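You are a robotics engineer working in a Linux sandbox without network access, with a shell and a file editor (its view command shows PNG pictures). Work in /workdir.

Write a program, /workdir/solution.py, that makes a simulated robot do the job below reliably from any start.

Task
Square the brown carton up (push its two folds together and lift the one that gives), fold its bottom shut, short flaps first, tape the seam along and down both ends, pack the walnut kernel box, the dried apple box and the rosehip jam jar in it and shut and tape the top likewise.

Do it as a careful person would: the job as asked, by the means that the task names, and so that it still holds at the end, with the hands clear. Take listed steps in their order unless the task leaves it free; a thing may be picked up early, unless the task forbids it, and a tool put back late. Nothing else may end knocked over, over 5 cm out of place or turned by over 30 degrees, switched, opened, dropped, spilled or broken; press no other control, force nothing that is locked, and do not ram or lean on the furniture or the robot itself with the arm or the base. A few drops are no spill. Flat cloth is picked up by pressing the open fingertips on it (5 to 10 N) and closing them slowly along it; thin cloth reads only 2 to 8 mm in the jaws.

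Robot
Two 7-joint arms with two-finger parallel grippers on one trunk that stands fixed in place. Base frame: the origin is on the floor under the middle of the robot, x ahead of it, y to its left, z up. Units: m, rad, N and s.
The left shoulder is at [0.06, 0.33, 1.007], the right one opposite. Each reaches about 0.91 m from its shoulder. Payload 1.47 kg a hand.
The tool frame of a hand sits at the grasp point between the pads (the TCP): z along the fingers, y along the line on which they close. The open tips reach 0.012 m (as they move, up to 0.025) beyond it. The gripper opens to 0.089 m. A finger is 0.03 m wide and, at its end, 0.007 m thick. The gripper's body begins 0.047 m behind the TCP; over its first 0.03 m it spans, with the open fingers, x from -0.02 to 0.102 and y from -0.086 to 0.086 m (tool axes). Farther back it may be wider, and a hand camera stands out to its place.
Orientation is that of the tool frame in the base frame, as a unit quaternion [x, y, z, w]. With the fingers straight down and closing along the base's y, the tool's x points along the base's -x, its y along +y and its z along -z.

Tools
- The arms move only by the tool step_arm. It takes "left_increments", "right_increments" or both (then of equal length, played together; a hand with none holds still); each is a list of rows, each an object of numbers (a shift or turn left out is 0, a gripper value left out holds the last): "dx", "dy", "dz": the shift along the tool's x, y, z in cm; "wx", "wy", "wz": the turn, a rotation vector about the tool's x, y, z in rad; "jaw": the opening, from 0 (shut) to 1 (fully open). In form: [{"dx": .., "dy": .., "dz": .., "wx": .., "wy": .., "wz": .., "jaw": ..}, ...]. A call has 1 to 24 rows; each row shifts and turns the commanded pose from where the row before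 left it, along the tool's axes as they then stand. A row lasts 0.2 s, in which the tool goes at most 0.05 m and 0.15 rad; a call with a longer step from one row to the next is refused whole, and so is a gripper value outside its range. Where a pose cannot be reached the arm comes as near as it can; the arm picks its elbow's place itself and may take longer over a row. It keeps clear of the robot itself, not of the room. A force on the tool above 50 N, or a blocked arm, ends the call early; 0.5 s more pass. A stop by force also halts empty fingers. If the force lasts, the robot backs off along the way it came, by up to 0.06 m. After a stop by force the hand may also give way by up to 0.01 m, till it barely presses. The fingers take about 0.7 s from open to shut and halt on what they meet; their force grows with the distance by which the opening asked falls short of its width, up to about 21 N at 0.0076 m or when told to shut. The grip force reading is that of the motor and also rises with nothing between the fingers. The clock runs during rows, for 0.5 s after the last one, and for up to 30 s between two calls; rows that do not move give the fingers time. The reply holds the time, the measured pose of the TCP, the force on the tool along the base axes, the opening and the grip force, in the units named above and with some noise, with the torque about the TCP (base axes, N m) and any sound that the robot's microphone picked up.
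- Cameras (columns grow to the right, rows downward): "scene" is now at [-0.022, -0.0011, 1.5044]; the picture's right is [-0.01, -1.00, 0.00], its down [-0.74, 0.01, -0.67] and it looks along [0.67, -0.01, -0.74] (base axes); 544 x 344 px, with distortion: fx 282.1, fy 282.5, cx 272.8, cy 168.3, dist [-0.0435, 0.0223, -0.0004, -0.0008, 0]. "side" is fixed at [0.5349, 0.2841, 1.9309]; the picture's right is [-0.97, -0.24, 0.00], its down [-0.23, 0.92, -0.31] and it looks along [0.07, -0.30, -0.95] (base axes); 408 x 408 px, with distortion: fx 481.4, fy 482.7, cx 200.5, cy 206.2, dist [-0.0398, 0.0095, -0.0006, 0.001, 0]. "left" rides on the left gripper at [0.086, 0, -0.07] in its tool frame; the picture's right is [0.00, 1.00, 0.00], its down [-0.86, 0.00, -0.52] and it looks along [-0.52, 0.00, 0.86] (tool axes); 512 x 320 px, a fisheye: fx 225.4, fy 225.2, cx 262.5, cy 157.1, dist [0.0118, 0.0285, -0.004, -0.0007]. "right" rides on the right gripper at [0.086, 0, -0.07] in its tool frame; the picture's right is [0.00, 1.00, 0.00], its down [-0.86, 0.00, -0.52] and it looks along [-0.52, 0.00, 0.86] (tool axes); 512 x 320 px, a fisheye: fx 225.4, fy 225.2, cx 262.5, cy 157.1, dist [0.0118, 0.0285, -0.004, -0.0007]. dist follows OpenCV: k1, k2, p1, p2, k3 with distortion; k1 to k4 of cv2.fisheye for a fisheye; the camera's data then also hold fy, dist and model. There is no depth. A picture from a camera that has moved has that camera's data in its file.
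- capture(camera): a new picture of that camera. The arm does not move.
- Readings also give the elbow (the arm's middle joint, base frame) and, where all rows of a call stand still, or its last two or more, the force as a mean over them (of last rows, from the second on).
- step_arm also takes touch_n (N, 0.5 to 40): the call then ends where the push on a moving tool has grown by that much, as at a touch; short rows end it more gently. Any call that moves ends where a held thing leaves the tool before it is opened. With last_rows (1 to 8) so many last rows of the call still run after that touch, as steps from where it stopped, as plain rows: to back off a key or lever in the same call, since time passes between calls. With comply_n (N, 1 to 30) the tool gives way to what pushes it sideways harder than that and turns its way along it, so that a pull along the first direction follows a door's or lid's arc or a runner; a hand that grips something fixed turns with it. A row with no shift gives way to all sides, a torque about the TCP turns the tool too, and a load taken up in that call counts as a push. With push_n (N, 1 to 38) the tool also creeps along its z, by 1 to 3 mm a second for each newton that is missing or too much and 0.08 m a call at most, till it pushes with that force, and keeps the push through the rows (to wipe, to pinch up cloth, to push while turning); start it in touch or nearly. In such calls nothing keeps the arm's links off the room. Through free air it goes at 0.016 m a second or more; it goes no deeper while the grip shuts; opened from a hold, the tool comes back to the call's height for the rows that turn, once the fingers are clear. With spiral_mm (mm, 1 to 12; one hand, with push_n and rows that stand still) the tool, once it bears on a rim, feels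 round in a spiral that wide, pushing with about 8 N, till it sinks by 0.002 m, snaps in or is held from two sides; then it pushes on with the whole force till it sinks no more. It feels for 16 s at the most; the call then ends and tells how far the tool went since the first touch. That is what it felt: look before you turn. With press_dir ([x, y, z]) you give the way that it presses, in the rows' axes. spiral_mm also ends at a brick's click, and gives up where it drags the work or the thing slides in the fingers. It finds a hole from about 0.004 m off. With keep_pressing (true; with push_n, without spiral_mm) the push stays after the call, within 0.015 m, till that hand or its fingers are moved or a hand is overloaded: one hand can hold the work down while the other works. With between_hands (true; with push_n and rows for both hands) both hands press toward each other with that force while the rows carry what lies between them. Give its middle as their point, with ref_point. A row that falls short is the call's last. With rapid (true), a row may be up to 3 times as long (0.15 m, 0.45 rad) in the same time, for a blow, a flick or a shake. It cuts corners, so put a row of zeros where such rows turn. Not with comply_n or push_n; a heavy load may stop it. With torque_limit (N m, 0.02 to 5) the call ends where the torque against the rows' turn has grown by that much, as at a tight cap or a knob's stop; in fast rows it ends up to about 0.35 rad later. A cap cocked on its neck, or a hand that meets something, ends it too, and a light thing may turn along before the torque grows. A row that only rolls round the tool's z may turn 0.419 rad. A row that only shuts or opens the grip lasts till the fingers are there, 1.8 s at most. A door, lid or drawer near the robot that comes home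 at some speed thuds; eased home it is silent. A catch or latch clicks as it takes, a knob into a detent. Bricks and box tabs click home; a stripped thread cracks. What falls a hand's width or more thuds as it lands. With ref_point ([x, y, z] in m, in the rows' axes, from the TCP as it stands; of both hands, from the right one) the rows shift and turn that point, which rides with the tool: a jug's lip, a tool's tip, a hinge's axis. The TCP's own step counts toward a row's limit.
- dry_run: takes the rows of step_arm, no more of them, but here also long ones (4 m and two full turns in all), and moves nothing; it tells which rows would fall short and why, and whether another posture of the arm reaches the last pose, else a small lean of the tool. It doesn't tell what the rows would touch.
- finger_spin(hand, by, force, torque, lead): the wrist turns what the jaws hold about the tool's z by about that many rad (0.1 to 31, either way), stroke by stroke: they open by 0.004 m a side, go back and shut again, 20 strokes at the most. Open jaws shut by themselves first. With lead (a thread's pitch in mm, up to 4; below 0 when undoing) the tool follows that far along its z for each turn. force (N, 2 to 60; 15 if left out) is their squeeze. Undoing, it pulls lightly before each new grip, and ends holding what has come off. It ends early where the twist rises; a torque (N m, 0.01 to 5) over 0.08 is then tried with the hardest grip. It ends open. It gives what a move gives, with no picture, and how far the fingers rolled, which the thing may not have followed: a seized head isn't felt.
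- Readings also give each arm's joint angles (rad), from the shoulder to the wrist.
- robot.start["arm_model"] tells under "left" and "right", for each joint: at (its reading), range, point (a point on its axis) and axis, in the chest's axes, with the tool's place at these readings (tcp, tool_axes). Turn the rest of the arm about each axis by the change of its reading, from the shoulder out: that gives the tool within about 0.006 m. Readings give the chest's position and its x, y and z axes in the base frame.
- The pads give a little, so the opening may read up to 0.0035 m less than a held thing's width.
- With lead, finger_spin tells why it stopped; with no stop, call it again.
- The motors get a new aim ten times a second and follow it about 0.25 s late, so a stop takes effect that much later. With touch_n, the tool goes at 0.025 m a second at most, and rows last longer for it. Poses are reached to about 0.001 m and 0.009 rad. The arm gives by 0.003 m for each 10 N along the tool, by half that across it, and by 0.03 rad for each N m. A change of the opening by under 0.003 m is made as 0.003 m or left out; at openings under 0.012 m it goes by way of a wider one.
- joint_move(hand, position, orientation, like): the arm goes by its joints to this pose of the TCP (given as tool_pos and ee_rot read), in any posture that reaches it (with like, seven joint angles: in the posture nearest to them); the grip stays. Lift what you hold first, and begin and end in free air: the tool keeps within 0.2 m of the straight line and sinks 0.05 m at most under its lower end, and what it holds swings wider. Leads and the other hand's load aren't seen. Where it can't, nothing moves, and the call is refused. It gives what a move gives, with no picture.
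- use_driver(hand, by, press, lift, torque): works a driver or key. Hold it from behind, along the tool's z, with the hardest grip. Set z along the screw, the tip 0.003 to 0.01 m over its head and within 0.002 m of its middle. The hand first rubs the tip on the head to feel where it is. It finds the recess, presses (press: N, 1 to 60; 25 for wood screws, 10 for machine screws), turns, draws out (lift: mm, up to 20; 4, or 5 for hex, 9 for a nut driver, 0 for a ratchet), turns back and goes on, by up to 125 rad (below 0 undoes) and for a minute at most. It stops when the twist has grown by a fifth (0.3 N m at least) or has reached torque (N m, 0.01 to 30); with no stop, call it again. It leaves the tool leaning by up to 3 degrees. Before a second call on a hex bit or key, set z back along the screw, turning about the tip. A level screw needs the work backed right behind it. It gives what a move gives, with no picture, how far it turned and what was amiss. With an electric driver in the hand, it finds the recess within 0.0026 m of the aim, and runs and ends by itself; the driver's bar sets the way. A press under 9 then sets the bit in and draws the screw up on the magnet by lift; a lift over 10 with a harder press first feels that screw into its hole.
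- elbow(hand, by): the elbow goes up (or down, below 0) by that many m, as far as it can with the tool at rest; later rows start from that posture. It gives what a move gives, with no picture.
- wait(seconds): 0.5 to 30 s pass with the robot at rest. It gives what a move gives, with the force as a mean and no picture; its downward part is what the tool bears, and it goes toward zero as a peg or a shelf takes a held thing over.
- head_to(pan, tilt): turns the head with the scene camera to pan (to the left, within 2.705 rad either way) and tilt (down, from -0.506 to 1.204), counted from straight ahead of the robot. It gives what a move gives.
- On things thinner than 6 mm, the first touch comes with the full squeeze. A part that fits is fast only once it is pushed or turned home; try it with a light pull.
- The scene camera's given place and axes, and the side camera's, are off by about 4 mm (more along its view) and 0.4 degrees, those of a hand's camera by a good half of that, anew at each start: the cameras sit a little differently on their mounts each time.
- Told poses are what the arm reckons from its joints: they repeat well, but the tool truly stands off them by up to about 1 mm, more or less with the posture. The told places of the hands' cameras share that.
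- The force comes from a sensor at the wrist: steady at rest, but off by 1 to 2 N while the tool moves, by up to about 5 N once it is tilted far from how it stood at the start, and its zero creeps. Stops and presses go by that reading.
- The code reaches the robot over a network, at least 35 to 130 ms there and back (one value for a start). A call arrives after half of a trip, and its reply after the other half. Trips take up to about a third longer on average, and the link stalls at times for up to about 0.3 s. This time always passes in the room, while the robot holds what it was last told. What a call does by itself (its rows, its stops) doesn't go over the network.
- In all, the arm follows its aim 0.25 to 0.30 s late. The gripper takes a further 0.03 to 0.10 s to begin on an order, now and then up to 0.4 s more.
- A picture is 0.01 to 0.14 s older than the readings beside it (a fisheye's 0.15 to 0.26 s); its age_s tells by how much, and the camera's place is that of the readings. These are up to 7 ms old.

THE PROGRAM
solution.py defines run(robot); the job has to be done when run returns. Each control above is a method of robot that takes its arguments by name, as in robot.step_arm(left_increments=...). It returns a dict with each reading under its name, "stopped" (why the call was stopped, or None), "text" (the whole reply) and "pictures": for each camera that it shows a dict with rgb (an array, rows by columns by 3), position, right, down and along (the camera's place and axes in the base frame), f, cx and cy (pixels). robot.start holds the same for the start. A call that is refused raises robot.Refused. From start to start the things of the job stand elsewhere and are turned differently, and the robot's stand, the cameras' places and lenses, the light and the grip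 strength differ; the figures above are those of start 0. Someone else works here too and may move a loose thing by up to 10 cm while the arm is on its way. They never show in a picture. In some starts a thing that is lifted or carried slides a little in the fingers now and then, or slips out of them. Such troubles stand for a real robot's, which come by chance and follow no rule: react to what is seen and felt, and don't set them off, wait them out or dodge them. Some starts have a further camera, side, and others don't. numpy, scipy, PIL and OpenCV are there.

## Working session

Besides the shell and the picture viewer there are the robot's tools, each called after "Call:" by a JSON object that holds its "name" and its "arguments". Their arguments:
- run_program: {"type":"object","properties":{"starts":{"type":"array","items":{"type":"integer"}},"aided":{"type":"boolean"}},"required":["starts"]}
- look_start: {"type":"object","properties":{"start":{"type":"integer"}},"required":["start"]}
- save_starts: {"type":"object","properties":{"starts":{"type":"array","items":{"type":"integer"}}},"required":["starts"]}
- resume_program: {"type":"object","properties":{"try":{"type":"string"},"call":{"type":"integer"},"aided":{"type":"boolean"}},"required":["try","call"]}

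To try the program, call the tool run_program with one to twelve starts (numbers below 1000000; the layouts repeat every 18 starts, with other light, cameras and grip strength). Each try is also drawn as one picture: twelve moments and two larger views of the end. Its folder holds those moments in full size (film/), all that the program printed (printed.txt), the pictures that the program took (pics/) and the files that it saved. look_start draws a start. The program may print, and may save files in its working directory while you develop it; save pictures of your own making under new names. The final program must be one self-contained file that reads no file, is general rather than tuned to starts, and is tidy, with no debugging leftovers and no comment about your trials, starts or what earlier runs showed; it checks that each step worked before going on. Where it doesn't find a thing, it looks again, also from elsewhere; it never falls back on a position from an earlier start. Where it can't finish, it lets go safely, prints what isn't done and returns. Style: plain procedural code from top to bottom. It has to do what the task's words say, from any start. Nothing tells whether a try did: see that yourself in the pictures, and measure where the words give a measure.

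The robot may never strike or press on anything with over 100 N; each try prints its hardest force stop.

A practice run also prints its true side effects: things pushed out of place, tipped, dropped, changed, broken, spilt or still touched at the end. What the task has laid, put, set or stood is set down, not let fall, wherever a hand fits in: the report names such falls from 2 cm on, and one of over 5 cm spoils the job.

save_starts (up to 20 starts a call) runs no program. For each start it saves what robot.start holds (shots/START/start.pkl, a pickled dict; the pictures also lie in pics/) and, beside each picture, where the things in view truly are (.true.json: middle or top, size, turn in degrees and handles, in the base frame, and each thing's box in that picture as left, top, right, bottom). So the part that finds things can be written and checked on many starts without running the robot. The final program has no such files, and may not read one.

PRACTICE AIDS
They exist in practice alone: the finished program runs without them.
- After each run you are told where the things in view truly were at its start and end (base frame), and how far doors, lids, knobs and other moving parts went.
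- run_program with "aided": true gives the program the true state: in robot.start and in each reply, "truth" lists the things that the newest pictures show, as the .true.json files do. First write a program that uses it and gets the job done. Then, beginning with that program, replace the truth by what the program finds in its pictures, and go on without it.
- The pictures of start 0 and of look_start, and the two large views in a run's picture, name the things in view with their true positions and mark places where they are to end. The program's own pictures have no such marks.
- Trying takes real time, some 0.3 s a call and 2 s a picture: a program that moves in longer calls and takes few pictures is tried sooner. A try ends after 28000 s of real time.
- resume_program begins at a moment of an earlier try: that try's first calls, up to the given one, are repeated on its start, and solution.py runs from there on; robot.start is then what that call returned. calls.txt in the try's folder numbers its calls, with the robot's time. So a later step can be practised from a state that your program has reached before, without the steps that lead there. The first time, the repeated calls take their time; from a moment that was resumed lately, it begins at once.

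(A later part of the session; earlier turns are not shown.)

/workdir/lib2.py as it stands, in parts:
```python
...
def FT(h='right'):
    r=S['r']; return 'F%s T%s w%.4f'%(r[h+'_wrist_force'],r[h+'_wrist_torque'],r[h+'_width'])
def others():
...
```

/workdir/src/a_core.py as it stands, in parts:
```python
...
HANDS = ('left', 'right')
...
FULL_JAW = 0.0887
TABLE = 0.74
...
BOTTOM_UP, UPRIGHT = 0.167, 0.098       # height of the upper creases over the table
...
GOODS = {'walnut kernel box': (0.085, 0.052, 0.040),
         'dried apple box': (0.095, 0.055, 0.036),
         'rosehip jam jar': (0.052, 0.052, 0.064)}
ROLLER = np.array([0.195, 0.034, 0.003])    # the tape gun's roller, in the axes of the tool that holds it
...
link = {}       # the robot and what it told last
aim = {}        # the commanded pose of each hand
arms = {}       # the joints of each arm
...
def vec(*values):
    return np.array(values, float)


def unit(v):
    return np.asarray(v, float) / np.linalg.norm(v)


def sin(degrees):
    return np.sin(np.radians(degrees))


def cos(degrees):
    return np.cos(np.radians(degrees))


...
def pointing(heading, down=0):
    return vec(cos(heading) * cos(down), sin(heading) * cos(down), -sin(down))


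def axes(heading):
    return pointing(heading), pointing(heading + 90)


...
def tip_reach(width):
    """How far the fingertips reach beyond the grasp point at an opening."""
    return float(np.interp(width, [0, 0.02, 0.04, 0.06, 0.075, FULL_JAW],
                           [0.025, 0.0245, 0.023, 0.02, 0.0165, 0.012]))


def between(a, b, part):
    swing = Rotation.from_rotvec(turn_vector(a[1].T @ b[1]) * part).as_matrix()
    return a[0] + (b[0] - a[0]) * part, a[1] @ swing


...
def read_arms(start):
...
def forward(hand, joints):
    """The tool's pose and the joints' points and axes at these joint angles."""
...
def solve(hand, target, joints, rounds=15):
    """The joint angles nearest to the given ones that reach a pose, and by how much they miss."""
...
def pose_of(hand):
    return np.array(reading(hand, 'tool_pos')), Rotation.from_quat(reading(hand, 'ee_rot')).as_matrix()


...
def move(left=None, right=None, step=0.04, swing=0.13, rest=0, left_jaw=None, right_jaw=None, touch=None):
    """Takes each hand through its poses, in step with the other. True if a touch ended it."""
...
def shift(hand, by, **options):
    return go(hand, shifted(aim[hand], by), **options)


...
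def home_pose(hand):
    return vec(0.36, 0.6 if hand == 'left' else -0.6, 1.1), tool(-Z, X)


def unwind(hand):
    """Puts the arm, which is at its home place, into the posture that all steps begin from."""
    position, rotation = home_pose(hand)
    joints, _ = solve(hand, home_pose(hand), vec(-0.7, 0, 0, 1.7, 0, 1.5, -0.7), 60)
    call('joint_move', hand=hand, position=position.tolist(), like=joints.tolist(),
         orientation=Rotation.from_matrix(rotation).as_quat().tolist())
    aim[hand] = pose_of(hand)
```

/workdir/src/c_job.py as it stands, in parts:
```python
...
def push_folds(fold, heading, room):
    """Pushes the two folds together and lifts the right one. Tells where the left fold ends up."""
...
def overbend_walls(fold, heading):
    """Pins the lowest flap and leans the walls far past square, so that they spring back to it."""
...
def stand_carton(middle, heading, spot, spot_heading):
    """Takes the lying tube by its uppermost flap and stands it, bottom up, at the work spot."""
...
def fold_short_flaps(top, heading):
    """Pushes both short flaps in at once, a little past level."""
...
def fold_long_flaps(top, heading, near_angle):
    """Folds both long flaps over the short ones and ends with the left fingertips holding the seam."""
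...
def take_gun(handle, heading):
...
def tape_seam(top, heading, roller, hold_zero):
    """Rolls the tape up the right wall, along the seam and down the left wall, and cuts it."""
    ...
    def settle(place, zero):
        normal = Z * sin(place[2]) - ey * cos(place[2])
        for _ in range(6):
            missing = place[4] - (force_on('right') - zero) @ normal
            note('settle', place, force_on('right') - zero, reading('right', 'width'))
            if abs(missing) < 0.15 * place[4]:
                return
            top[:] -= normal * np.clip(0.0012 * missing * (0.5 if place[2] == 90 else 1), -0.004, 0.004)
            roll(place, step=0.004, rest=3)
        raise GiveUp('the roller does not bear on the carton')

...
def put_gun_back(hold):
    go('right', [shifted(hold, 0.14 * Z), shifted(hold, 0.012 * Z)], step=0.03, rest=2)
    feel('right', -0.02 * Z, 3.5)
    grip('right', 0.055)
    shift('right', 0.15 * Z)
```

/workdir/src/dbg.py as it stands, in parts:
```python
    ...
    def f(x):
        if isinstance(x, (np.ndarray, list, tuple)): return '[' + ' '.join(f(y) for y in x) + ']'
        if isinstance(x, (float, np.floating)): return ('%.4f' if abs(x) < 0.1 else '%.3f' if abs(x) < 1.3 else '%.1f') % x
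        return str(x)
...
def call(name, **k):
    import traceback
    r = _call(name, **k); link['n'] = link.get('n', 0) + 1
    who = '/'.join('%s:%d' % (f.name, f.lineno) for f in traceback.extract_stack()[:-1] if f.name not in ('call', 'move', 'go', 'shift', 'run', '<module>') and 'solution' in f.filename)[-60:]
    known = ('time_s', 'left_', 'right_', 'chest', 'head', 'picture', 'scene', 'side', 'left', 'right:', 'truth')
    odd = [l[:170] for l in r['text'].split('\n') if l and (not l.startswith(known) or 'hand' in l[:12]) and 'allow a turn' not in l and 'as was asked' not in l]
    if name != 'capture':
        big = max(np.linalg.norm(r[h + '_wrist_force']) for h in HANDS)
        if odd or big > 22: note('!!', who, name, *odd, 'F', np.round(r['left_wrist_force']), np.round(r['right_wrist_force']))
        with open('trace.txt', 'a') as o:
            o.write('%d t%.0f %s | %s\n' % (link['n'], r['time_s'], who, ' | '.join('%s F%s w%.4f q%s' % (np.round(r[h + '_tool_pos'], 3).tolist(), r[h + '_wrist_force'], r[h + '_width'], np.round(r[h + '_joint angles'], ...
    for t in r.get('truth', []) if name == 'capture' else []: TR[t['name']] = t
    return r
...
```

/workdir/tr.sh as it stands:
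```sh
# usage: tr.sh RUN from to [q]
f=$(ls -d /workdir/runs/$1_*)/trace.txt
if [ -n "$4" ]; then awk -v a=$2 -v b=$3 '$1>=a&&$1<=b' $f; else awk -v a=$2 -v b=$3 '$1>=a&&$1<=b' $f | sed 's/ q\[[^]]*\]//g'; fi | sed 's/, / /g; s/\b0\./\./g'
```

Call:
{"name": "run_program", "arguments": {"starts": [0], "aided": true}}

```text
start 0: the program ran to its end; ended at 78 s after 36 calls; force stops 0; side effects: parcel back bottom is still touched; picture: runs/040_start0/film.png
truly, at the start (base frame, m): brown carton middle [0.674, -0.18, 0.742], turned -90.0 degrees; walnut kernel box middle [0.626, 0.177, 0.769], turned -15.0 degrees; brown carton inside top [0.632, -0.18, 0.813], turned -90.0 degrees; dried apple box middle [0.601, 0.085, 0.767], turned -10.0 degrees; rosehip jam jar middle [0.65, 0.266, 0.781], turned -5.0 degrees; brown carton left bottom flap middle [0.595, -0.15, 0.748], turned to 0.0 degrees (shut 90.0, open 0.0); brown carton front bottom flap middle [0.591, -0.18, 0.742], turned to 0.0 degrees (shut 90.0, open 0.0); brown carton back bottom flap middle [0.591, -0.32, 0.751], turned to 0.0 degrees (shut 90.0, open 0.0); brown carton left wall middle [0.674, -0.15, 0.748], turned to 2.0 degrees (shut 90.0, open 0.0); brown carton back wall middle [0.674, -0.32, 0.751], turned to 178.0 degrees (shut 90.0, open 0.0)
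truly, at the end (base frame, m): brown carton middle [0.657, -0.18, 0.772], turned -89.0 degrees; walnut kernel box middle [0.626, 0.177, 0.769], turned -15.0 degrees; brown carton inside top [0.624, -0.18, 0.849], turned -89.0 degrees; dried apple box middle [0.601, 0.085, 0.767], turned -10.0 degrees; rosehip jam jar middle [0.65, 0.266, 0.781], turned -5.0 degrees; brown carton back bottom flap middle [0.592, -0.189, 0.924], turned to 1.4 degrees (shut 90.0, open 0.0); brown carton back wall middle [0.675, -0.188, 0.915], turned to 93.5 degrees (shut 90.0, open 0.0); brown carton left bottom flap middle [0.585, -0.083, 0.854], turned to 0.0 degrees (shut 90.0, open 0.0); brown carton right bottom flap middle [0.588, -0.287, 0.853], turned to -0.0 degrees (shut 90.0, open 0.0); brown carton front bottom flap middle [0.574, -0.181, 0.783], turned to 0.0 degrees (shut 90.0, open 0.0); brown carton right wall middle [0.668, -0.286, 0.843], turned to 86.5 degrees (shut 90.0, open 0.0); brown carton left wall middle [0.665, -0.082, 0.844], turned to 86.5 degrees (shut 90.0, open 0.0); brown carton right top flap middle [0.747, -0.285, 0.833], turned to -0.0 degrees (shut 90.0, open 0.0); brown carton back top flap middle [0.758, -0.187, 0.904], turned to 0.0 degrees (shut 90.0, open 0.0); blue tape gun middle [0.719, -0.51, 0.769], turned 0.0 degrees; brown carton left top flap middle [0.744, -0.081, 0.834], turned to 0.0 degrees (shut 90.0, open 0.0)
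truly, parts that move: brown carton left bottom flap turns from 90 (shut) to 0 (open) degrees: 0 at the start, 0 to 0 on the way, 0 at the end; brown carton front bottom flap turns from 90 (shut) to 0 (open) degrees: 0 at the start, -0.1 to 0 on the way, 0 at the end; brown carton back bottom flap turns from 90 (shut) to 0 (open) degrees: 0 at the start, 0 to 1.4 on the way, 1.4 at the end; brown carton left wall turns from 90 (shut) to 0 (open) degrees: 2 at the start, 2 to 135 on the way, 86.5 at the end; brown carton back wall turns from 90 (shut) to 0 (open) degrees: 178 at the start, 45 to 178 on the way, 93.5 at the end; brown carton left top flap turns from 90 (shut) to 0 (open) degrees: 0 at the start, 0 to 0 on the way, 0 at the end; brown carton back top flap turns from 90 (shut) to 0 (open) degrees: 0 at the start, 0 to 0 on the way, 0 at the end; brown carton front top flap turns from 90 (shut) to 0 (open) degrees: 0 at the start, 0 to 1.3 on the way, 1.3 at the end
#17 pushed th 26.4 [0.674 -0.183 0.742] yaw -90.0 tilt 0 
#17 [0.674 -0.0844 0.740]
#31  th 87.1 [0.674 -0.183 0.742] yaw -90.0 tilt 0 
#35 !! stand_carton:402 step_arm left hand out of reach, approached as far as the arm can: row 4 (row 4: joint 5 at its end (1 is at the shoulder); short by 0.017 m and 0.087 rad) F [0.0000 1.000 -1.000] [-0.0000 -0.0000 -0.0000]
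#35 GIVEUP the left hand cannot reach its place
#36  th 86.5 [0.657 -0.180 0.772] yaw -89.0 tilt 7
```

```bash
cd /workdir; sh tr.sh 040 2 35 q | cut -d'|' -f1,2 | sed 's/ F\[[^]]*\]//; s/ w[^ ]*//' | awk 'NR%2==1' ; python3 - <<'E'
import pickle,numpy as np
st=pickle.load(open('shots/0/start.pkl','rb')); m=st['arm_model']['left']; print(np.round(m['range'],2).tolist())
E
grep -n "def tipz" -A2 lib1.py
```

```text
2 t7 start_up:624/unwind:285 | [.36 .6 1.1] q[-.7 -.2 -.0 1.9 -.0 1.5 -.7] 
4 t12 start_up:625 | [.36 .6 1.1] q[-.7 -.2 -.0 1.9 -.0 1.5 -.7] 
7 t18 push_folds:315 | [.661 -.064 .784] q[.2 .9 .5 1.3 -.6 .7 .9] 
9 t22 push_folds:319/feel:251 | [.661 -.064 .768] q[.3 1.0 .5 1.3 -.6 .6 1.0] 
11 t30 push_folds:331 | [.663 -.072 .768] q[.3 1.0 .4 1.3 -.6 .7 1.0] 
13 t33 push_folds:335 | [.665 -.065 .764] q[-.1 1.1 .8 1.5 -.4 .4 .6] 
15 t39 push_folds:337 | [.665 -.065 .765] q[-.1 1.1 .8 1.5 -.4 .4 .6] 
18 t44 overbend_walls:352 | [.507 -.206 .774] q[1.2 .8 -.2 1.7 -1.8 .6 2.5] 
20 t47 overbend_walls:354/feel:251 | [.557 -.207 .768] q[1.1 .9 -.2 1.5 -1.9 .5 2.4] 
22 t50 overbend_walls:369/feel:251 | [.556 -.207 .768] q[1.1 .9 -.2 1.5 -1.9 .5 2.5] 
24 t57 overbend_walls:373 | [.557 -.207 .767] q[1.1 .9 -.2 1.5 -1.9 .5 2.5] 
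26 t60 overbend_walls:376 | [.557 -.207 .767] q[1.1 .9 -.2 1.5 -1.9 .5 2.5] 
28 t65 overbend_walls:379 | [.557 -.207 .767] q[1.1 .9 -.2 1.5 -1.9 .5 2.5] 
30 t68 overbend_walls:381 | [.507 -.205 .774] q[1.2 .8 -.2 1.7 -1.9 .6 2.5] 
33 t73 stand_carton:390 | [.567 -.166 .884] q[1.4 .8 -.7 1.9 -3.0 1.0 2.0] 
35 t78 stand_carton:402 | [.568 -.166 .927] q[1.9 1.4 -1.3 1.9 -3.1 .8 2.9] 
[[-3.05, 3.05], [-2.02, 2.06], [-3.05, 3.05], [-0.05, 3.16], [-3.05, 3.05], [-1.66, 3.11], [-3.05, 3.05]]
103:def tipz(width):
104-    return float(np.interp(width,[0,0.02,0.04,0.06,0.075,0.0887],[0.025,0.0245,0.023,0.02,0.0165,0.012]))
105-def mv2(pl,Rl,pr,Rr,v=0.04,**k):
```

```bash
cd /workdir; cat > src/fake.py <<'E'
import re, pickle, sys, json, traceback
src = open('/workdir/src/a_core.py').read()
job = open('/workdir/src/c_job.py').read()
job = re.sub(r'raise GiveUp\(.*\)', 'pass', job).replace('for _ in range(6):', 'for _ in ():')
exec(compile(src, 'core', 'exec')); exec(compile(job, 'job', 'exec'))
np.set_printoptions(precision=3, suppress=True, linewidth=200)
def note(*a): pass
def hand_sph(w, gun=False):
    t = tip_reach(w); s = []
    for g in (1, -1):
        for x in (0.008, -0.008):
            for z in (t - 0.006, t - 0.022, t - 0.038): s.append((x, g * (w / 2 + 0.002), z, 0.007))
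        s += [(0, g * (0.024 + 0.42 * w), -0.035, 0.015), (0, g * (0.037 + 0.4 * w), -0.06, 0.014), (0, g * 0.022, -0.075, 0.03), (0, g * 0.018, -0.115, 0.035)]
    s += [(0, 0, z, 0.043) for z in (-0.15, -0.19, -0.24, -0.29)] + [(-0.04, 0, -0.098, 0.02), (0.092, 0, -0.078, 0.02), (0.06, 0, -0.1, 0.012)]
    if gun: s += [(-x, 0, 0, 0.018) for x in (0, 0.03, 0.06, 0.085)] + [(0.092 + 0.028 * np.cos(a), -0.026 + 0.028 * np.sin(a), 0.003, 0.03) for a in np.arange(6) * 1.047] + [(x, 0.025, z, 0.014) for x in (0.15, 0.175) for z in (-0.014, 0.02)]
    return np.array(s)
def arm_sph(h, q, w, gun):
    (p, R), P, A = forward(h, q); s = hand_sph(w, gun); o = [np.c_[p + s[:, :3] @ R.T, s[:, 3]]]
    knee = P[5] + A[4] * ((P[3] - P[5]) @ A[4]) * 0.65
    for a, b, r in ((P[6], P[5], 0.05), (P[5], knee, 0.048), (knee, P[3], 0.055), (P[3], P[2] * 0.7 + P[1] * 0.3, 0.06), (P[2] * 0.7 + P[1] * 0.3, P[1], 0.062)):
        o.append([[*(a + (b - a) * k), r] for k in np.linspace(0, 1, 5)])
    return np.vstack(o), P[3]
def gap(a, b): return (np.linalg.norm(a[:, None, :3] - b[None, :, :3], axis=2) - a[:, None, 3] - b[None, :, 3]).min()
class Fake:
    class Refused(Exception): pass
    def __init__(s, n=0):
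        s.start = pickle.load(open('/workdir/shots/%d/start.pkl' % n, 'rb')); read_arms(s.start)
        s.q = {h: np.array(s.start[h + '_joint angles']) for h in HANDS}; s.w = dict(left=FULL_JAW, right=FULL_JAW)
        s.cmd = {h: forward(h, s.q[h])[0] for h in HANDS}; s.gun = False; s.log = []; s.things = np.zeros((0, 4))
        link.update(robot=s, reply=s.reply()); aim.update({h: pose_of(h) for h in HANDS})
    def reply(s):
        r = dict(stopped=None, text='snap')
        for h in HANDS:
            p, R = forward(h, s.q[h])[0]
            r.update({h + '_tool_pos': p, h + '_ee_rot': Rotation.from_matrix(R).as_quat(), h + '_wrist_force': np.zeros(3), h + '_wrist_torque': np.zeros(3), h + '_width': s.w[h], h + '_joint angles': s.q[h].copy()})
        return r
    def rate(s, hs, miss):
        fr = [f for f in traceback.extract_stack() if f.filename == 'job']
        who = '%s:%d' % (fr[0].name[:12], fr[-1].lineno) if fr else '-'
        S = {h: arm_sph(h, s.q[h], s.w[h], s.gun and h == 'right') for h in HANDS}; g = gap(S['left'][0], S['right'][0])
        for h in hs:
            lo, hi = arms[h]['limits'].T; m = np.minimum(s.q[h] - lo, hi - s.q[h]); a = S[h][0][-29:]; a = a[np.r_[0, 1, 4:29]]
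            over = a[a[:, 0] + a[:, 3] > 0.51]; body = a[:-10]
            s.log.append(dict(who=who, h=h, q=s.q[h].copy(), lim=m.min(), j=m.argmin() + 1, miss=miss[h], gap=g, el=S[h][1], low=(over[:, 2] - over[:, 3]).min() - TABLE if len(over) else 1,
                              trunk=(np.hypot(np.maximum(0, a[:, 0] - 0.0), np.maximum(0, np.abs(a[:, 1]) - 0.1)) - a[:, 3])[:-5].min(), things=gap(S[h][0][12:], s.things) if len(s.things) else 1))
    def step_arm(s, left_increments=None, right_increments=None, **k):
        rows = {h: r for h, r in zip(HANDS, (left_increments, right_increments)) if r}
        for i in range(len(next(iter(rows.values())))):
            miss = {}
            for h in rows:
                r = rows[h][i]; p, R = old = s.cmd[h]
                s.cmd[h] = p + R @ vec(r['dx'], r['dy'], r['dz']) / 100, R @ Rotation.from_rotvec([r['wx'], r['wy'], r['wz']]).as_matrix()
                if 'jaw' in r: s.w[h] = r['jaw'] * FULL_JAW
                for part in (0.5, 1): s.q[h], miss[h] = solve(h, between(old, s.cmd[h], part), s.q[h])
            s.rate(rows, miss)
        return s.reply()
    def joint_move(s, hand, position, orientation, like):
        s.cmd[hand] = np.array(position), Rotation.from_quat(orientation).as_matrix()
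        s.q[hand], m = solve(hand, s.cmd[hand], np.array(like), 60); s.rate([hand], {hand: m}); return s.reply()
    def elbow(s, hand, by):
        z0 = forward(hand, s.q[hand])[1][3][2]
        for _ in range(60):
            (p, R), P, A = forward(hand, s.q[hand]); J = np.vstack([np.cross(A, p - P).T, A.T]); n = np.linalg.svd(J)[2][-1]
            rise = np.cross(A[:3], P[3] - P[:3])[:, 2] @ n[:3]
            if abs(rise) < 0.01 or (P[3][2] - z0 - by) * by > 0: break
            s.q[hand], _ = solve(hand, s.cmd[hand], s.q[hand] + n * 0.05 * np.sign(rise * by))
        s.rate([hand], {hand: 0}); return s.reply()
    def head_to(s, **k): return s.reply()
    def show(s, only=None, bad=False, tag=''):
        groups = []
        for e in s.log:
            g = [x for x in groups[-2:] if (x[0]['who'], x[0]['h']) == (e['who'], e['h'])]
            g[0].append(e) if g else groups.append([e])
        for g in groups:
            w = {k: min(e[k] for e in g) for k in ('lim', 'gap', 'low', 'trunk', 'things')}; miss = max(e['miss'] for e in g); q4 = min(e['q'][3] for e in g); e = g[-1]
            flags = ''.join(' %s=%.3f' % (k, w[k]) + ('(j%d)' % min(g, key=lambda e: e['lim'])['j'] if k == 'lim' else '') for k, t in dict(lim=0.2, gap=0.015, low=0.03, trunk=0.13, things=0.01).items() if w[k] < t) + (' MISS=%.3f' % miss if miss > 1e-3 else '') + (' q4=%.2f' % q4 if q4 < 0.7 else '')
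            if (only and e['h'] != only) or (bad and not flags) or (not flags and len(g) < 6): continue
            print(tag, e['who'], e['h'][0], ' '.join('%.1f' % x for x in e['q']), 'el', ' '.join('%.2f' % x for x in e['el']), flags)
def feel(hand, by, force=2.0):
    shift(hand, by * 0.5, step=0.02); return True
def press(*a, **k): return True
def start_up():
    move(*[(home_pose(hand)[0], aim[hand][1]) for hand in HANDS])
    for hand in HANDS: unwind(hand)
def layout(n):
    T = {}
    for cam in ('scene', 'side', 'left', 'right'):
        try: T.update({t['name']: t for t in json.load(open('/workdir/shots/%d/pics/000_%s.true.json' % (n, cam)))['things']})
        except FileNotFoundError: pass
    h = T['brown carton']['yaw'] + 90; fold = np.array(T['brown carton']['centre']) + 0.1 * axes(h)[1]; fold[2] = TABLE
    g = T.get('blue tape gun') or dict(centre=[0.72, -0.55, 0.77], yaw=0); u, v = axes(g['yaw']); p = np.array(g['centre']) - 0.054 * u - 0.019 * v; p[2] = 0.772
    goods = {k: (np.array(T[k]['centre']), T[k]['yaw']) for k in GOODS}
    sph = np.array([[*(c + pointing(y) * d), 0.033] for k, (c, y) in goods.items() for d in ((-0.02, 0.02) if 'box' in k else (0,))])
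    return fold, h, (p, g['yaw']), goods, sph
SPOT = vec(0.605, -0.195, TABLE)
E
cat > tmp/f1.py <<'E'
exec(open('src/fake.py').read())
R=Fake(0); start_up(); R.log=[]
top=SPOT+BOTTOM_UP*Z
fold_short_flaps(top,45); z=fold_long_flaps(top,45,0)
hold=take_gun(*layout(0)[2]); R.gun=True
tape_seam(top,45,ROLLER,z); put_gun_back(hold)
R.show()
E
time python3 tmp/f1.py
```

```text
 fold_short_f:139 l -1.1 -0.5 1.9 2.0 0.8 0.4 1.1 el 0.04 0.17 1.25  trunk=0.017
 fold_short_f:139 r -0.2 0.6 0.4 1.2 -0.0 1.4 -0.7 el 0.27 -0.36 1.21 
 fold_short_f:140 l -1.6 -0.8 2.1 1.6 0.9 0.7 1.1 el 0.11 0.09 1.18  trunk=0.012
 fold_short_f:140 r -0.2 0.4 0.4 1.6 0.0 1.1 -0.6 el 0.23 -0.35 1.25 
 fold_short_f:141 l -1.5 -0.7 2.0 1.7 0.8 0.6 1.1 el 0.08 0.12 1.21  trunk=0.022
 fold_short_f:142 l -0.9 -0.5 1.5 2.1 0.6 0.6 1.2 el 0.02 0.19 1.27  trunk=0.012
 fold_long_fl:164 l -1.2 -1.0 2.1 2.5 0.2 -1.3 0.8 el 0.02 0.07 1.14  trunk=-0.053
 fold_long_fl:164 r -0.0 0.4 0.4 1.5 -0.2 1.3 -0.4 el 0.22 -0.32 1.26 
 fold_long_fl:166 l -1.4 -1.1 2.1 2.1 0.2 -1.1 0.8 el 0.06 0.05 1.11  trunk=-0.040
 fold_long_fl:167 l -1.4 -1.1 2.1 2.1 0.2 -1.1 0.8 el 0.06 0.05 1.11  trunk=-0.013
 fold_long_fl:169 l -1.8 -1.0 2.5 2.1 0.1 -1.3 1.6 el 0.15 0.08 1.14  trunk=-0.013
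 fold_long_fl:171 r -0.1 0.6 0.4 1.4 -0.0 1.1 -0.5 el 0.26 -0.33 1.23 
 fold_long_fl:172 r -0.1 0.5 0.4 1.5 -0.1 1.2 -0.5 el 0.25 -0.33 1.24 
 fold_long_fl:174 l -1.7 -1.0 2.3 2.1 0.1 -1.2 1.3 el 0.12 0.07 1.14  trunk=0.035
 fold_long_fl:175 l -1.7 -1.0 2.3 2.1 0.1 -1.2 1.3 el 0.12 0.07 1.14  trunk=0.035
 fold_long_fl:176 l -1.6 -0.9 2.3 2.3 0.2 -1.3 1.3 el 0.10 0.08 1.16  trunk=0.026
 fold_long_fl:177 l -1.5 -0.5 2.3 1.8 0.6 0.5 1.3 el 0.09 0.16 1.25  trunk=0.025
 fold_long_fl:178 l -1.5 -0.5 2.3 1.8 0.6 0.5 1.3 el 0.09 0.16 1.25  trunk=0.050
 fold_long_fl:179 l -1.7 -0.5 2.5 1.8 0.8 0.4 1.0 el 0.12 0.15 1.24  trunk=0.053
 fold_long_fl:180 l -1.8 -0.5 2.5 1.8 0.8 0.4 1.0 el 0.13 0.16 1.24  trunk=0.076
 take_gun:191 r -0.4 0.8 0.1 1.3 -0.1 1.0 -0.3 el 0.28 -0.43 1.18 
 take_gun:193 r -0.4 0.9 0.1 1.4 -0.1 0.9 -0.3 el 0.29 -0.44 1.16 
 tape_seam:236 r -0.7 0.9 0.5 1.4 1.6 1.0 1.5 el 0.27 -0.47 1.17 
 tape_seam:222 r -0.8 -0.1 0.7 2.3 2.0 1.1 0.8 el 0.10 -0.32 1.30 
 tape_seam:250 l -2.3 -0.7 2.8 1.4 1.2 0.9 0.5 el 0.23 0.18 1.21  trunk=0.078
 tape_seam:252 l -2.3 -0.7 2.8 1.4 1.2 0.9 0.5 el 0.23 0.18 1.20 
 tape_seam:222 r -0.1 0.3 -0.2 1.7 1.8 1.2 1.1 el 0.20 -0.36 1.27  lim=0.020(j5) gap=0.013 trunk=-0.033 MISS=0.024
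 tape_seam:272 l -2.5 -0.3 2.6 1.5 1.0 1.3 0.5 el 0.19 0.27 1.27 
 tape_seam:274 r -0.4 0.4 -0.4 1.7 1.7 1.7 0.3 el 0.20 -0.42 1.26 
 put_gun_back:278 r 0.1 1.0 -0.7 1.3 0.7 1.1 -0.7 el 0.33 -0.34 1.14  low=0.010
 put_gun_back:279 r 0.1 1.0 -0.7 1.3 0.7 1.1 -0.7 el 0.33 -0.34 1.13  low=0.000
 put_gun_back:280 r 0.1 1.0 -0.7 1.3 0.7 1.1 -0.7 el 0.33 -0.34 1.13  low=0.000
real	0m1.485s
user	0m1.525s
sys	0m0.062s
```

```bash
cd /workdir; python3 - <<'E'
s=open('src/fake.py').read()
s=s.replace("class Fake:","""def swivel(h, q):
    _, P, A = forward(h, q); S = P[1]; a = unit(P[5] - S); e = P[3] - S; e = e - a * (e @ a); up = unit(Z - a * a[2]); out = np.cross(up, a) * (1 if h == 'left' else -1)
    return np.degrees(np.arctan2(e @ out, e @ up))
def posture(h, pose, phi, seed):
    q, m = solve(h, pose, np.array(seed, float), 80)
    for _ in range(80):
        (p, R), P, A = forward(h, q); J = np.vstack([np.cross(A, p - P).T, A.T]); n = np.linalg.svd(J)[2][-1]
        d = (swivel(h, q + 0.01 * n) - swivel(h, q)) / 0.01; e = phi - swivel(h, q)
        if abs(e) < 1: break
        q, m = solve(h, pose, q + n * np.clip(e / d, -0.1, 0.1))
    return q
class Fake:""")
s=s.replace("""' '.join('%.2f' % x for x in e['el']), flags)""","""' '.join('%.2f' % x for x in e['el']), 'phi %.0f' % swivel(e['h'], e['q']), flags)""")
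open('src/fake.py','w').write(s)
E
cat > tmp/f1.py <<'E'
exec(open('src/fake.py').read())
R=Fake(0); start_up()
for h in HANDS:
    for phi in (30,45,60): print(h,phi,posture(h,home_pose(h),phi,[-1.2,0.5,0.8,1.7,-0.5,1.3,-0.7]))
    R.q[h]=posture(h,home_pose(h),45,[-1.2,0.5,0.8,1.7,-0.5,1.3,-0.7])
R.log=[]
fold,h,gun,goods,R.things=layout(0)
fold=push_folds(fold,h,0.13); overbend_walls(fold,h); stand_carton(fold-0.1*axes(h)[1]+0.072*Z,h,SPOT,45)
top=SPOT+BOTTOM_UP*Z
fold_short_flaps(top,45); z=fold_long_flaps(top,45,0)
hold=take_gun(*layout(0)[2]); R.gun=True
tape_seam(top,45,ROLLER,z); put_gun_back(hold)
R.show('left'); R.show('right')
E
time python3 tmp/f1.py
```

```text
left 30 [ 0.428 -0.464 -0.897  1.903 -0.358  1.543 -0.404]
left 45 [ 0.673 -0.637 -0.995  1.886 -0.523  1.63  -0.253]
left 60 [ 0.852 -0.816 -1.01   1.865 -0.677  1.744 -0.115]
right 30 [ 0.428 -0.464 -0.898  1.903 -0.358  1.543 -0.405]
right 45 [ 0.673 -0.637 -0.996  1.885 -0.523  1.63  -0.254]
right 60 [ 0.851 -0.816 -1.01   1.864 -0.677  1.744 -0.115]
 push_folds:28 l 0.9 0.9 -0.5 1.4 0.6 0.7 0.3 el 0.24 0.13 1.14 phi -22  trunk=0.121
 push_folds:30 l 0.9 1.0 -0.5 1.4 0.6 0.6 0.3 el 0.24 0.13 1.13 phi -22  trunk=0.128
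 push_folds:44 l 0.9 1.0 -0.5 1.3 0.6 0.7 0.3 el 0.24 0.13 1.13 phi -23  trunk=0.127
 overbend_wal:65 l 1.9 1.5 -1.0 1.7 0.9 -0.1 0.6 el 0.01 0.04 1.01 phi -66  trunk=-0.060
 overbend_wal:66 l 1.7 1.5 -1.0 1.6 0.9 -0.1 0.6 el 0.05 0.03 1.01 phi -63  trunk=-0.047
 overbend_wal:67 l 1.7 1.5 -1.0 1.6 0.9 -0.1 0.6 el 0.06 0.03 1.00 phi -64  trunk=-0.026
 overbend_wal:80 l 1.7 1.5 -1.0 1.6 0.9 -0.1 0.6 el 0.05 0.03 0.99 phi -65  trunk=-0.028
 overbend_wal:85 l 1.7 1.5 -1.0 1.6 0.9 -0.1 0.6 el 0.05 0.03 0.99 phi -65  trunk=-0.028
 overbend_wal:94 l 1.9 1.5 -1.0 1.7 0.9 -0.1 0.6 el 0.01 0.04 1.01 phi -66  trunk=-0.059
 stand_carton:102 l 1.7 1.9 -1.4 2.1 0.4 -1.1 0.0 el 0.06 0.05 0.90 phi -104  lim=0.155(j2) trunk=-0.060
 stand_carton:103 l 1.6 1.9 -1.5 1.9 0.3 -1.0 0.0 el 0.10 0.05 0.91 phi -103  lim=0.156(j2) trunk=-0.014
 stand_carton:104 l 1.6 1.9 -1.5 1.9 0.3 -1.0 0.0 el 0.10 0.05 0.91 phi -103  lim=0.159(j2) trunk=0.000
 stand_carton:115 l 0.8 1.2 -1.4 0.4 -1.6 -1.1 2.7 el 0.30 0.17 1.10 phi 107  lim=0.184(j2) trunk=-0.005 MISS=0.006 q4=0.39
 stand_carton:116 l 0.8 1.2 -1.4 0.4 -1.6 -1.1 2.7 el 0.29 0.17 1.10 phi -75  MISS=0.003 q4=0.42
 stand_carton:117 l 0.8 1.2 -1.3 0.6 -1.6 -1.1 2.6 el 0.28 0.15 1.10 phi -72  q4=0.56
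 stand_carton:118 l 0.8 1.2 -1.3 0.6 -1.6 -1.1 2.6 el 0.28 0.15 1.10 phi -72  q4=0.56
 stand_carton:119 l 1.2 1.0 -1.4 1.2 -1.6 -1.1 2.3 el 0.21 0.12 1.16 phi -63  trunk=0.088
 fold_short_f:139 l 1.6 1.1 -1.7 1.7 -1.6 -1.1 3.0 el 0.09 0.07 1.14 phi -73  lim=0.020(j7) trunk=0.005 MISS=0.253
 fold_short_f:140 l 1.3 1.3 -1.6 1.2 -1.6 -1.1 3.0 el 0.17 0.07 1.09 phi -80  lim=0.020(j7) trunk=0.008 MISS=0.308
 fold_short_f:141 l 1.4 1.2 -1.6 1.3 -1.6 -1.2 3.0 el 0.15 0.07 1.11 phi -80  lim=0.020(j7) trunk=0.038 MISS=0.307
 fold_short_f:142 l 1.6 1.2 -1.9 1.6 -1.6 -1.4 3.0 el 0.10 0.06 1.13 phi -86  lim=0.020(j7) trunk=0.006 MISS=0.273
 fold_long_fl:164 l 2.2 2.0 -1.6 2.6 0.1 -1.2 2.0 el -0.04 0.08 0.88 phi -117  lim=0.020(j7) trunk=-0.060 MISS=0.210
 fold_long_fl:166 l 1.9 2.0 -1.7 2.2 0.0 -1.0 2.0 el 0.02 0.06 0.90 phi -115  lim=0.027(j2) trunk=-0.060
 fold_long_fl:167 l 1.9 2.0 -1.7 2.2 0.0 -1.0 2.0 el 0.02 0.06 0.90 phi -115  lim=0.074(j2) trunk=-0.046
 fold_long_fl:169 l 1.8 1.6 -1.4 2.1 0.2 -1.2 2.5 el 0.06 0.03 0.98 phi -88  lim=0.074(j2) trunk=-0.046
 fold_long_fl:174 l 1.8 1.8 -1.5 2.1 0.2 -1.1 2.3 el 0.04 0.04 0.95 phi -98  trunk=-0.038
 fold_long_fl:175 l 1.8 1.8 -1.5 2.1 0.2 -1.1 2.3 el 0.04 0.04 0.95 phi -98  trunk=-0.038
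 fold_long_fl:176 l 1.9 1.8 -1.5 2.3 0.2 -1.2 2.3 el 0.01 0.04 0.95 phi -99  trunk=-0.060
 fold_long_fl:177 l 1.5 1.1 -1.5 1.4 -1.6 -1.1 3.0 el 0.12 0.07 1.14 phi -71  lim=0.020(j7) trunk=-0.060 MISS=0.283
 fold_long_fl:178 l 1.5 1.1 -1.5 1.4 -1.6 -1.1 3.0 el 0.12 0.07 1.14 phi -70  lim=0.020(j7) trunk=0.023 MISS=0.283
 fold_long_fl:179 l 1.4 1.1 -1.4 1.4 -1.6 -1.0 3.0 el 0.15 0.08 1.14 phi -61  lim=0.020(j7) trunk=0.026 MISS=0.279
 fold_long_fl:180 l 1.4 1.1 -1.3 1.4 -1.6 -1.0 3.0 el 0.16 0.08 1.14 phi -61  lim=0.020(j7) trunk=0.048 MISS=0.226
 tape_seam:250 l 0.7 1.1 -0.8 0.8 -1.6 -1.2 3.0 el 0.30 0.18 1.10 phi -42  lim=0.020(j7) trunk=0.050 MISS=0.237
 tape_seam:251 l 0.7 1.1 -0.8 0.8 -1.6 -1.2 3.0 el 0.30 0.18 1.10 phi -42  lim=0.020(j7) MISS=0.212
 tape_seam:252 l 0.7 1.1 -0.8 0.8 -1.6 -1.2 3.0 el 0.30 0.18 1.09 phi -42  lim=0.020(j7) MISS=0.211
 tape_seam:272 l 0.5 1.0 -1.0 0.8 -1.6 -1.6 3.0 el 0.31 0.26 1.15 phi -48  lim=0.020(j7) MISS=0.222
 push_folds:28 r 2.3 -0.8 -2.3 1.8 -0.9 0.8 0.4 el 0.24 -0.49 1.18 phi 32 
 push_folds:44 r 2.3 -0.6 -2.2 1.8 -0.8 0.9 0.4 el 0.22 -0.46 1.22 phi 31 
 push_folds:49 r 2.4 -0.6 -2.1 1.7 -0.7 1.0 0.5 el 0.23 -0.43 1.23 phi 31 
 push_folds:50 r 2.2 -0.7 -2.2 1.8 -0.9 0.9 0.4 el 0.23 -0.48 1.20 phi 32 
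 overbend_wal:80 r 2.2 -0.8 -2.2 1.7 -0.8 0.9 0.3 el 0.24 -0.49 1.18 phi 36 
 overbend_wal:86 r 2.3 -0.9 -2.0 1.8 -0.6 0.8 0.4 el 0.26 -0.47 1.18 phi 44 
 overbend_wal:89 r 2.4 -0.9 -2.1 1.8 -0.6 0.7 0.5 el 0.27 -0.47 1.17 phi 43 
 overbend_wal:92 r 2.2 -0.8 -2.1 1.7 -0.6 0.9 0.3 el 0.22 -0.49 1.20 phi 39 
 fold_short_f:139 r 2.5 -0.9 -2.0 1.1 -0.7 1.5 -0.4 el 0.29 -0.43 1.17 phi 52 
 fold_short_f:140 r 2.3 -0.8 -1.9 1.6 -0.7 1.2 -0.2 el 0.26 -0.46 1.19 phi 47 
 fold_long_fl:164 r 2.6 -0.7 -1.9 1.4 -0.7 1.4 -0.1 el 0.26 -0.40 1.21 phi 43 
 fold_long_fl:171 r 2.6 -0.9 -1.9 1.3 -0.7 1.2 -0.2 el 0.29 -0.41 1.18 phi 51 
 fold_long_fl:172 r 2.6 -0.8 -2.0 1.4 -0.7 1.4 -0.2 el 0.28 -0.42 1.19 phi 46 
 take_gun:191 r 2.2 -1.0 -2.2 1.3 -0.8 1.2 0.0 el 0.25 -0.52 1.14 phi 42 
 take_gun:193 r 2.2 -1.1 -2.3 1.3 -0.8 1.1 0.0 el 0.26 -0.52 1.12 phi 42 
 tape_seam:236 r 2.1 -1.2 -1.9 1.5 0.9 0.6 1.6 el 0.24 -0.55 1.10 phi 61 
 tape_seam:222 r 1.8 -1.4 -1.2 2.2 1.1 -0.3 0.8 el 0.17 -0.60 1.07 phi 89 
 tape_seam:222 r 2.5 -1.5 -0.7 0.8 2.0 -1.0 -0.8 el 0.31 -0.48 1.06 phi 137  lim=0.184(j6) gap=0.012
 tape_seam:274 r 2.2 -1.7 -0.5 0.8 2.0 -1.4 -1.8 el 0.26 -0.55 1.03 phi 153 
 put_gun_back:278 r 2.5 -1.5 -1.6 0.7 1.6 -1.5 -3.0 el 0.32 -0.47 1.02 phi 89  lim=0.020(j6) low=0.024 MISS=0.119 q4=0.60
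 put_gun_back:279 r 2.5 -1.5 -1.6 0.7 1.6 -1.5 -3.0 el 0.32 -0.47 1.02 phi 89  lim=0.020(j7) low=0.014 MISS=0.111 q4=0.66
 put_gun_back:280 r 2.5 -1.5 -1.6 0.7 1.6 -1.5 -3.0 el 0.32 -0.47 1.02 phi 89  lim=0.020(j7) low=0.014 MISS=0.111 q4=0.66
 put_gun_back:281 r 2.5 -1.3 -1.5 0.7 1.6 -1.6 -3.0 el 0.32 -0.46 1.08 phi 90  lim=0.020(j7) MISS=0.120 q4=0.66
real	0m2.666s
user	0m2.826s
sys	0m0.040s
```

```bash
cd /workdir; python3 - <<'E'
s=open('src/fake.py').read()
s=s.replace("""            s.rate(rows, miss)
""","""                if s.phi.get(h) is not None: s.q[h] = posture(h, s.cmd[h], s.phi[h], s.q[h])
            s.rate(rows, miss)
""").replace("s.gun = False;","s.gun = False; s.phi = {};")
open('src/fake.py','w').write(s)
E
cat > tmp/f1.py <<'E'
exec(open('src/fake.py').read())
for phi in (25,50):
    R=Fake(0); start_up()
    for h in HANDS:
        R.q[h]=posture(h,home_pose(h),phi,[-2.3,0.6,2.1,1.9,-0.5,1.6,-0.3]); R.phi[h]=phi
    R.log=[]
    fold,h,gun,goods,R.things=layout(0)
    fold=push_folds(fold,h,0.13); overbend_walls(fold,h); stand_carton(fold-0.1*axes(h)[1]+0.072*Z,h,SPOT,45)
    top=SPOT+BOTTOM_UP*Z
    fold_short_flaps(top,45); z=fold_long_flaps(top,45,0)
    hold=take_gun(*layout(0)[2]); R.gun=True
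    tape_seam(top,45,ROLLER,z); put_gun_back(hold)
    print(phi); R.show('left',bad=phi!=25); R.show('right',bad=phi!=25)
E
time python3 tmp/f1.py
```

```text
25
 push_folds:28 l 0.2 1.0 0.5 1.3 -0.7 0.7 1.0 el 0.32 0.25 1.14 phi 25 
 push_folds:44 l 0.2 1.0 0.5 1.3 -0.7 0.7 1.0 el 0.32 0.24 1.12 phi 25 
 overbend_wal:65 l 0.6 0.9 0.6 1.7 -2.1 1.0 2.3 el 0.26 0.16 1.15 phi 25 
 overbend_wal:80 l 0.6 1.0 0.5 1.6 -2.2 0.9 2.3 el 0.28 0.16 1.12 phi 26 
 stand_carton:102 l 1.2 0.6 -0.4 2.2 -3.0 1.1 1.8 el 0.15 0.15 1.23 phi -14  lim=0.020(j5) trunk=0.091 MISS=0.038
 stand_carton:103 l 1.2 0.7 -0.4 1.9 -3.0 1.0 1.8 el 0.17 0.13 1.20 phi -16  lim=0.020(j5) trunk=0.092 MISS=0.010
 stand_carton:104 l 1.2 0.7 -0.4 1.9 -3.0 1.0 1.8 el 0.17 0.13 1.20 phi -16  lim=0.020(j5) trunk=0.092 MISS=0.009
 stand_carton:115 l 0.0 0.7 0.8 1.6 -0.8 0.3 0.4 el 0.27 0.29 1.22 phi 25  lim=0.020(j5) trunk=0.092 MISS=0.028
 stand_carton:118 l 0.1 0.7 0.7 1.6 -0.8 0.3 0.4 el 0.27 0.29 1.21 phi 24 
 fold_short_f:139 l -0.4 0.4 1.2 2.0 -1.1 0.6 2.4 el 0.21 0.33 1.27 phi 25 
 fold_short_f:140 l 0.2 0.7 0.7 1.6 -0.9 0.7 2.1 el 0.26 0.25 1.21 phi 26 
 fold_long_fl:164 l -0.5 0.4 1.4 2.6 -3.0 1.1 2.7 el 0.20 0.34 1.27 phi 24  lim=0.023(j5)
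 fold_long_fl:166 l 0.0 0.5 0.9 2.2 -3.0 1.0 2.7 el 0.24 0.28 1.24 phi 24  lim=0.020(j5) MISS=0.007
 fold_long_fl:167 l 0.0 0.5 0.9 2.2 -3.0 1.0 2.7 el 0.24 0.28 1.24 phi 24  lim=0.020(j5) MISS=0.005
 fold_long_fl:169 l -0.5 1.3 1.3 2.2 -3.0 0.9 3.0 el 0.34 0.41 1.07 phi 72  lim=0.020(j5) MISS=0.086
 fold_long_fl:174 l -0.3 0.9 1.2 2.2 -3.0 1.0 3.0 el 0.30 0.35 1.18 phi 44  lim=0.020(j5) MISS=0.078
 fold_long_fl:175 l -0.3 0.9 1.2 2.2 -3.0 1.0 3.0 el 0.30 0.35 1.18 phi 44  lim=0.020(j5) MISS=0.051
 fold_long_fl:176 l -0.5 0.8 1.3 2.4 -3.0 1.0 3.0 el 0.28 0.39 1.20 phi 44  lim=0.020(j5) MISS=0.054
 fold_long_fl:177 l 0.1 0.5 0.9 1.7 -0.9 0.6 2.2 el 0.23 0.27 1.24 phi 25  lim=0.020(j7)
 fold_long_fl:179 l 0.0 0.6 0.8 1.8 -0.9 0.4 2.2 el 0.25 0.28 1.23 phi 25 
 tape_seam:250 l 0.1 0.7 0.7 1.5 0.4 0.6 0.9 el 0.28 0.28 1.20 phi 25 
 tape_seam:252 l 0.1 0.8 0.7 1.5 0.4 0.6 0.8 el 0.29 0.28 1.19 phi 26 
 tape_seam:272 l -0.6 0.5 1.0 1.6 0.4 1.0 0.8 el 0.21 0.38 1.26 phi 25 
 push_folds:28 r -0.8 0.7 0.7 1.8 -0.8 0.7 0.4 el 0.25 -0.46 1.20 phi 26 
 push_folds:44 r -0.8 0.6 0.8 1.8 -0.7 0.9 0.3 el 0.22 -0.43 1.24 phi 24 
 push_folds:49 r -0.7 0.5 0.9 1.7 -0.6 1.0 0.4 el 0.22 -0.41 1.24 phi 25 
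 push_folds:50 r -0.8 0.7 0.8 1.8 -0.7 0.8 0.3 el 0.23 -0.46 1.22 phi 25 
 overbend_wal:80 r -0.8 0.7 0.7 1.7 -0.6 0.8 0.2 el 0.24 -0.46 1.20 phi 25 
 overbend_wal:86 r -0.6 0.6 0.8 1.8 -0.1 0.7 0.1 el 0.25 -0.41 1.22 phi 25 
 overbend_wal:89 r -0.5 0.7 0.8 1.8 -0.1 0.6 0.2 el 0.26 -0.41 1.21 phi 25 
 overbend_wal:92 r -0.8 0.6 0.8 1.7 -0.3 0.9 0.1 el 0.23 -0.44 1.23 phi 25 
 fold_short_f:139 r -0.4 0.7 0.6 1.2 -0.2 1.4 -0.6 el 0.28 -0.39 1.20 phi 24 
 fold_short_f:140 r -0.6 0.6 0.9 1.6 -0.3 1.1 -0.5 el 0.24 -0.40 1.23 phi 25 
 fold_long_fl:164 r -0.4 0.5 0.9 1.5 -0.4 1.3 -0.3 el 0.24 -0.36 1.24 phi 24 
 fold_long_fl:171 r -0.3 0.6 0.7 1.4 -0.2 1.1 -0.4 el 0.27 -0.36 1.22 phi 25 
 fold_long_fl:172 r -0.4 0.6 0.8 1.5 -0.3 1.3 -0.4 el 0.26 -0.37 1.23 phi 24 
 take_gun:191 r -0.8 0.8 0.6 1.3 -0.5 1.1 -0.1 el 0.26 -0.48 1.17 phi 25 
 take_gun:193 r -0.7 0.9 0.5 1.3 -0.5 1.0 -0.1 el 0.27 -0.49 1.15 phi 25 
 tape_seam:236 r -0.8 0.9 0.6 1.4 1.5 1.0 1.5 el 0.26 -0.48 1.16 phi 26 
 tape_seam:222 r -1.7 0.4 1.7 2.2 1.9 0.7 0.7 el 0.10 -0.44 1.28 phi 24 
 tape_seam:222 r -1.1 0.5 1.0 1.7 1.5 0.8 1.1 el 0.18 -0.45 1.25 phi 25  lim=0.020(j5) gap=0.013 MISS=0.008
 tape_seam:274 r -1.5 0.6 0.9 1.7 1.3 1.2 0.3 el 0.12 -0.51 1.24 phi 26 
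 put_gun_back:278 r -0.8 0.9 0.6 1.3 -0.5 1.0 -0.1 el 0.27 -0.49 1.15 phi 25  low=0.010
 put_gun_back:279 r -0.8 0.9 0.6 1.3 -0.5 1.0 -0.1 el 0.27 -0.49 1.15 phi 25  low=0.000
 put_gun_back:280 r -0.8 0.9 0.6 1.3 -0.5 1.0 -0.1 el 0.27 -0.49 1.15 phi 25  low=0.000
50
 stand_carton:102 l 1.2 0.6 -0.4 2.2 -3.0 1.1 1.8 el 0.15 0.15 1.23 phi -14  lim=0.020(j5) trunk=0.091 MISS=0.038
 stand_carton:103 l 1.2 0.7 -0.4 1.9 -3.0 1.0 1.8 el 0.17 0.13 1.20 phi -16  lim=0.020(j5) trunk=0.092 MISS=0.010
 stand_carton:104 l 1.2 0.7 -0.4 1.9 -3.0 1.0 1.8 el 0.17 0.13 1.20 phi -16  lim=0.020(j5) trunk=0.092 MISS=0.009
 stand_carton:115 l -0.2 0.9 1.2 1.5 -1.3 0.6 0.6 el 0.31 0.34 1.17 phi 51  lim=0.020(j5) trunk=0.092 MISS=0.028
 fold_long_fl:164 l -0.5 0.6 1.4 2.6 -3.0 1.1 2.5 el 0.23 0.37 1.25 phi 34  lim=0.020(j5) MISS=0.019
 fold_long_fl:166 l -0.1 0.7 1.1 2.2 -3.0 1.0 2.5 el 0.27 0.31 1.22 phi 35  lim=0.020(j5) MISS=0.013
 fold_long_fl:167 l -0.1 0.7 1.1 2.2 -3.0 1.0 2.5 el 0.27 0.31 1.22 phi 35  lim=0.020(j5) MISS=0.012
 fold_long_fl:169 l -0.5 1.3 1.3 2.2 -3.0 0.9 3.0 el 0.34 0.41 1.07 phi 72  lim=0.020(j5) MISS=0.086
 fold_long_fl:174 l -0.3 0.9 1.2 2.2 -3.0 1.0 3.0 el 0.30 0.35 1.18 phi 44  lim=0.020(j5) MISS=0.078
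 fold_long_fl:175 l -0.3 0.9 1.2 2.2 -3.0 1.0 3.0 el 0.30 0.35 1.18 phi 44  lim=0.020(j5) MISS=0.051
 fold_long_fl:176 l -0.5 0.8 1.3 2.4 -3.0 1.0 3.0 el 0.28 0.39 1.20 phi 44  lim=0.020(j5) MISS=0.054
 fold_long_fl:177 l -0.1 0.8 1.3 1.7 -1.3 0.9 2.4 el 0.29 0.30 1.19 phi 50  lim=0.026(j5)
 tape_seam:222 r -1.3 0.8 1.4 1.7 1.1 0.5 1.2 el 0.18 -0.52 1.21 phi 49  lim=0.020(j5) gap=0.013 MISS=0.015
 put_gun_back:278 r -1.0 1.1 1.0 1.3 -1.0 1.2 0.1 el 0.25 -0.54 1.11 phi 50  low=0.010
 put_gun_back:279 r -1.0 1.1 1.0 1.3 -1.0 1.2 0.1 el 0.25 -0.54 1.10 phi 50  low=0.000
 put_gun_back:280 r -1.0 1.1 1.0 1.3 -1.0 1.2 0.1 el 0.25 -0.54 1.10 phi 50  low=0.000
real	0m51.316s
user	0m51.213s
sys	0m0.072s
```

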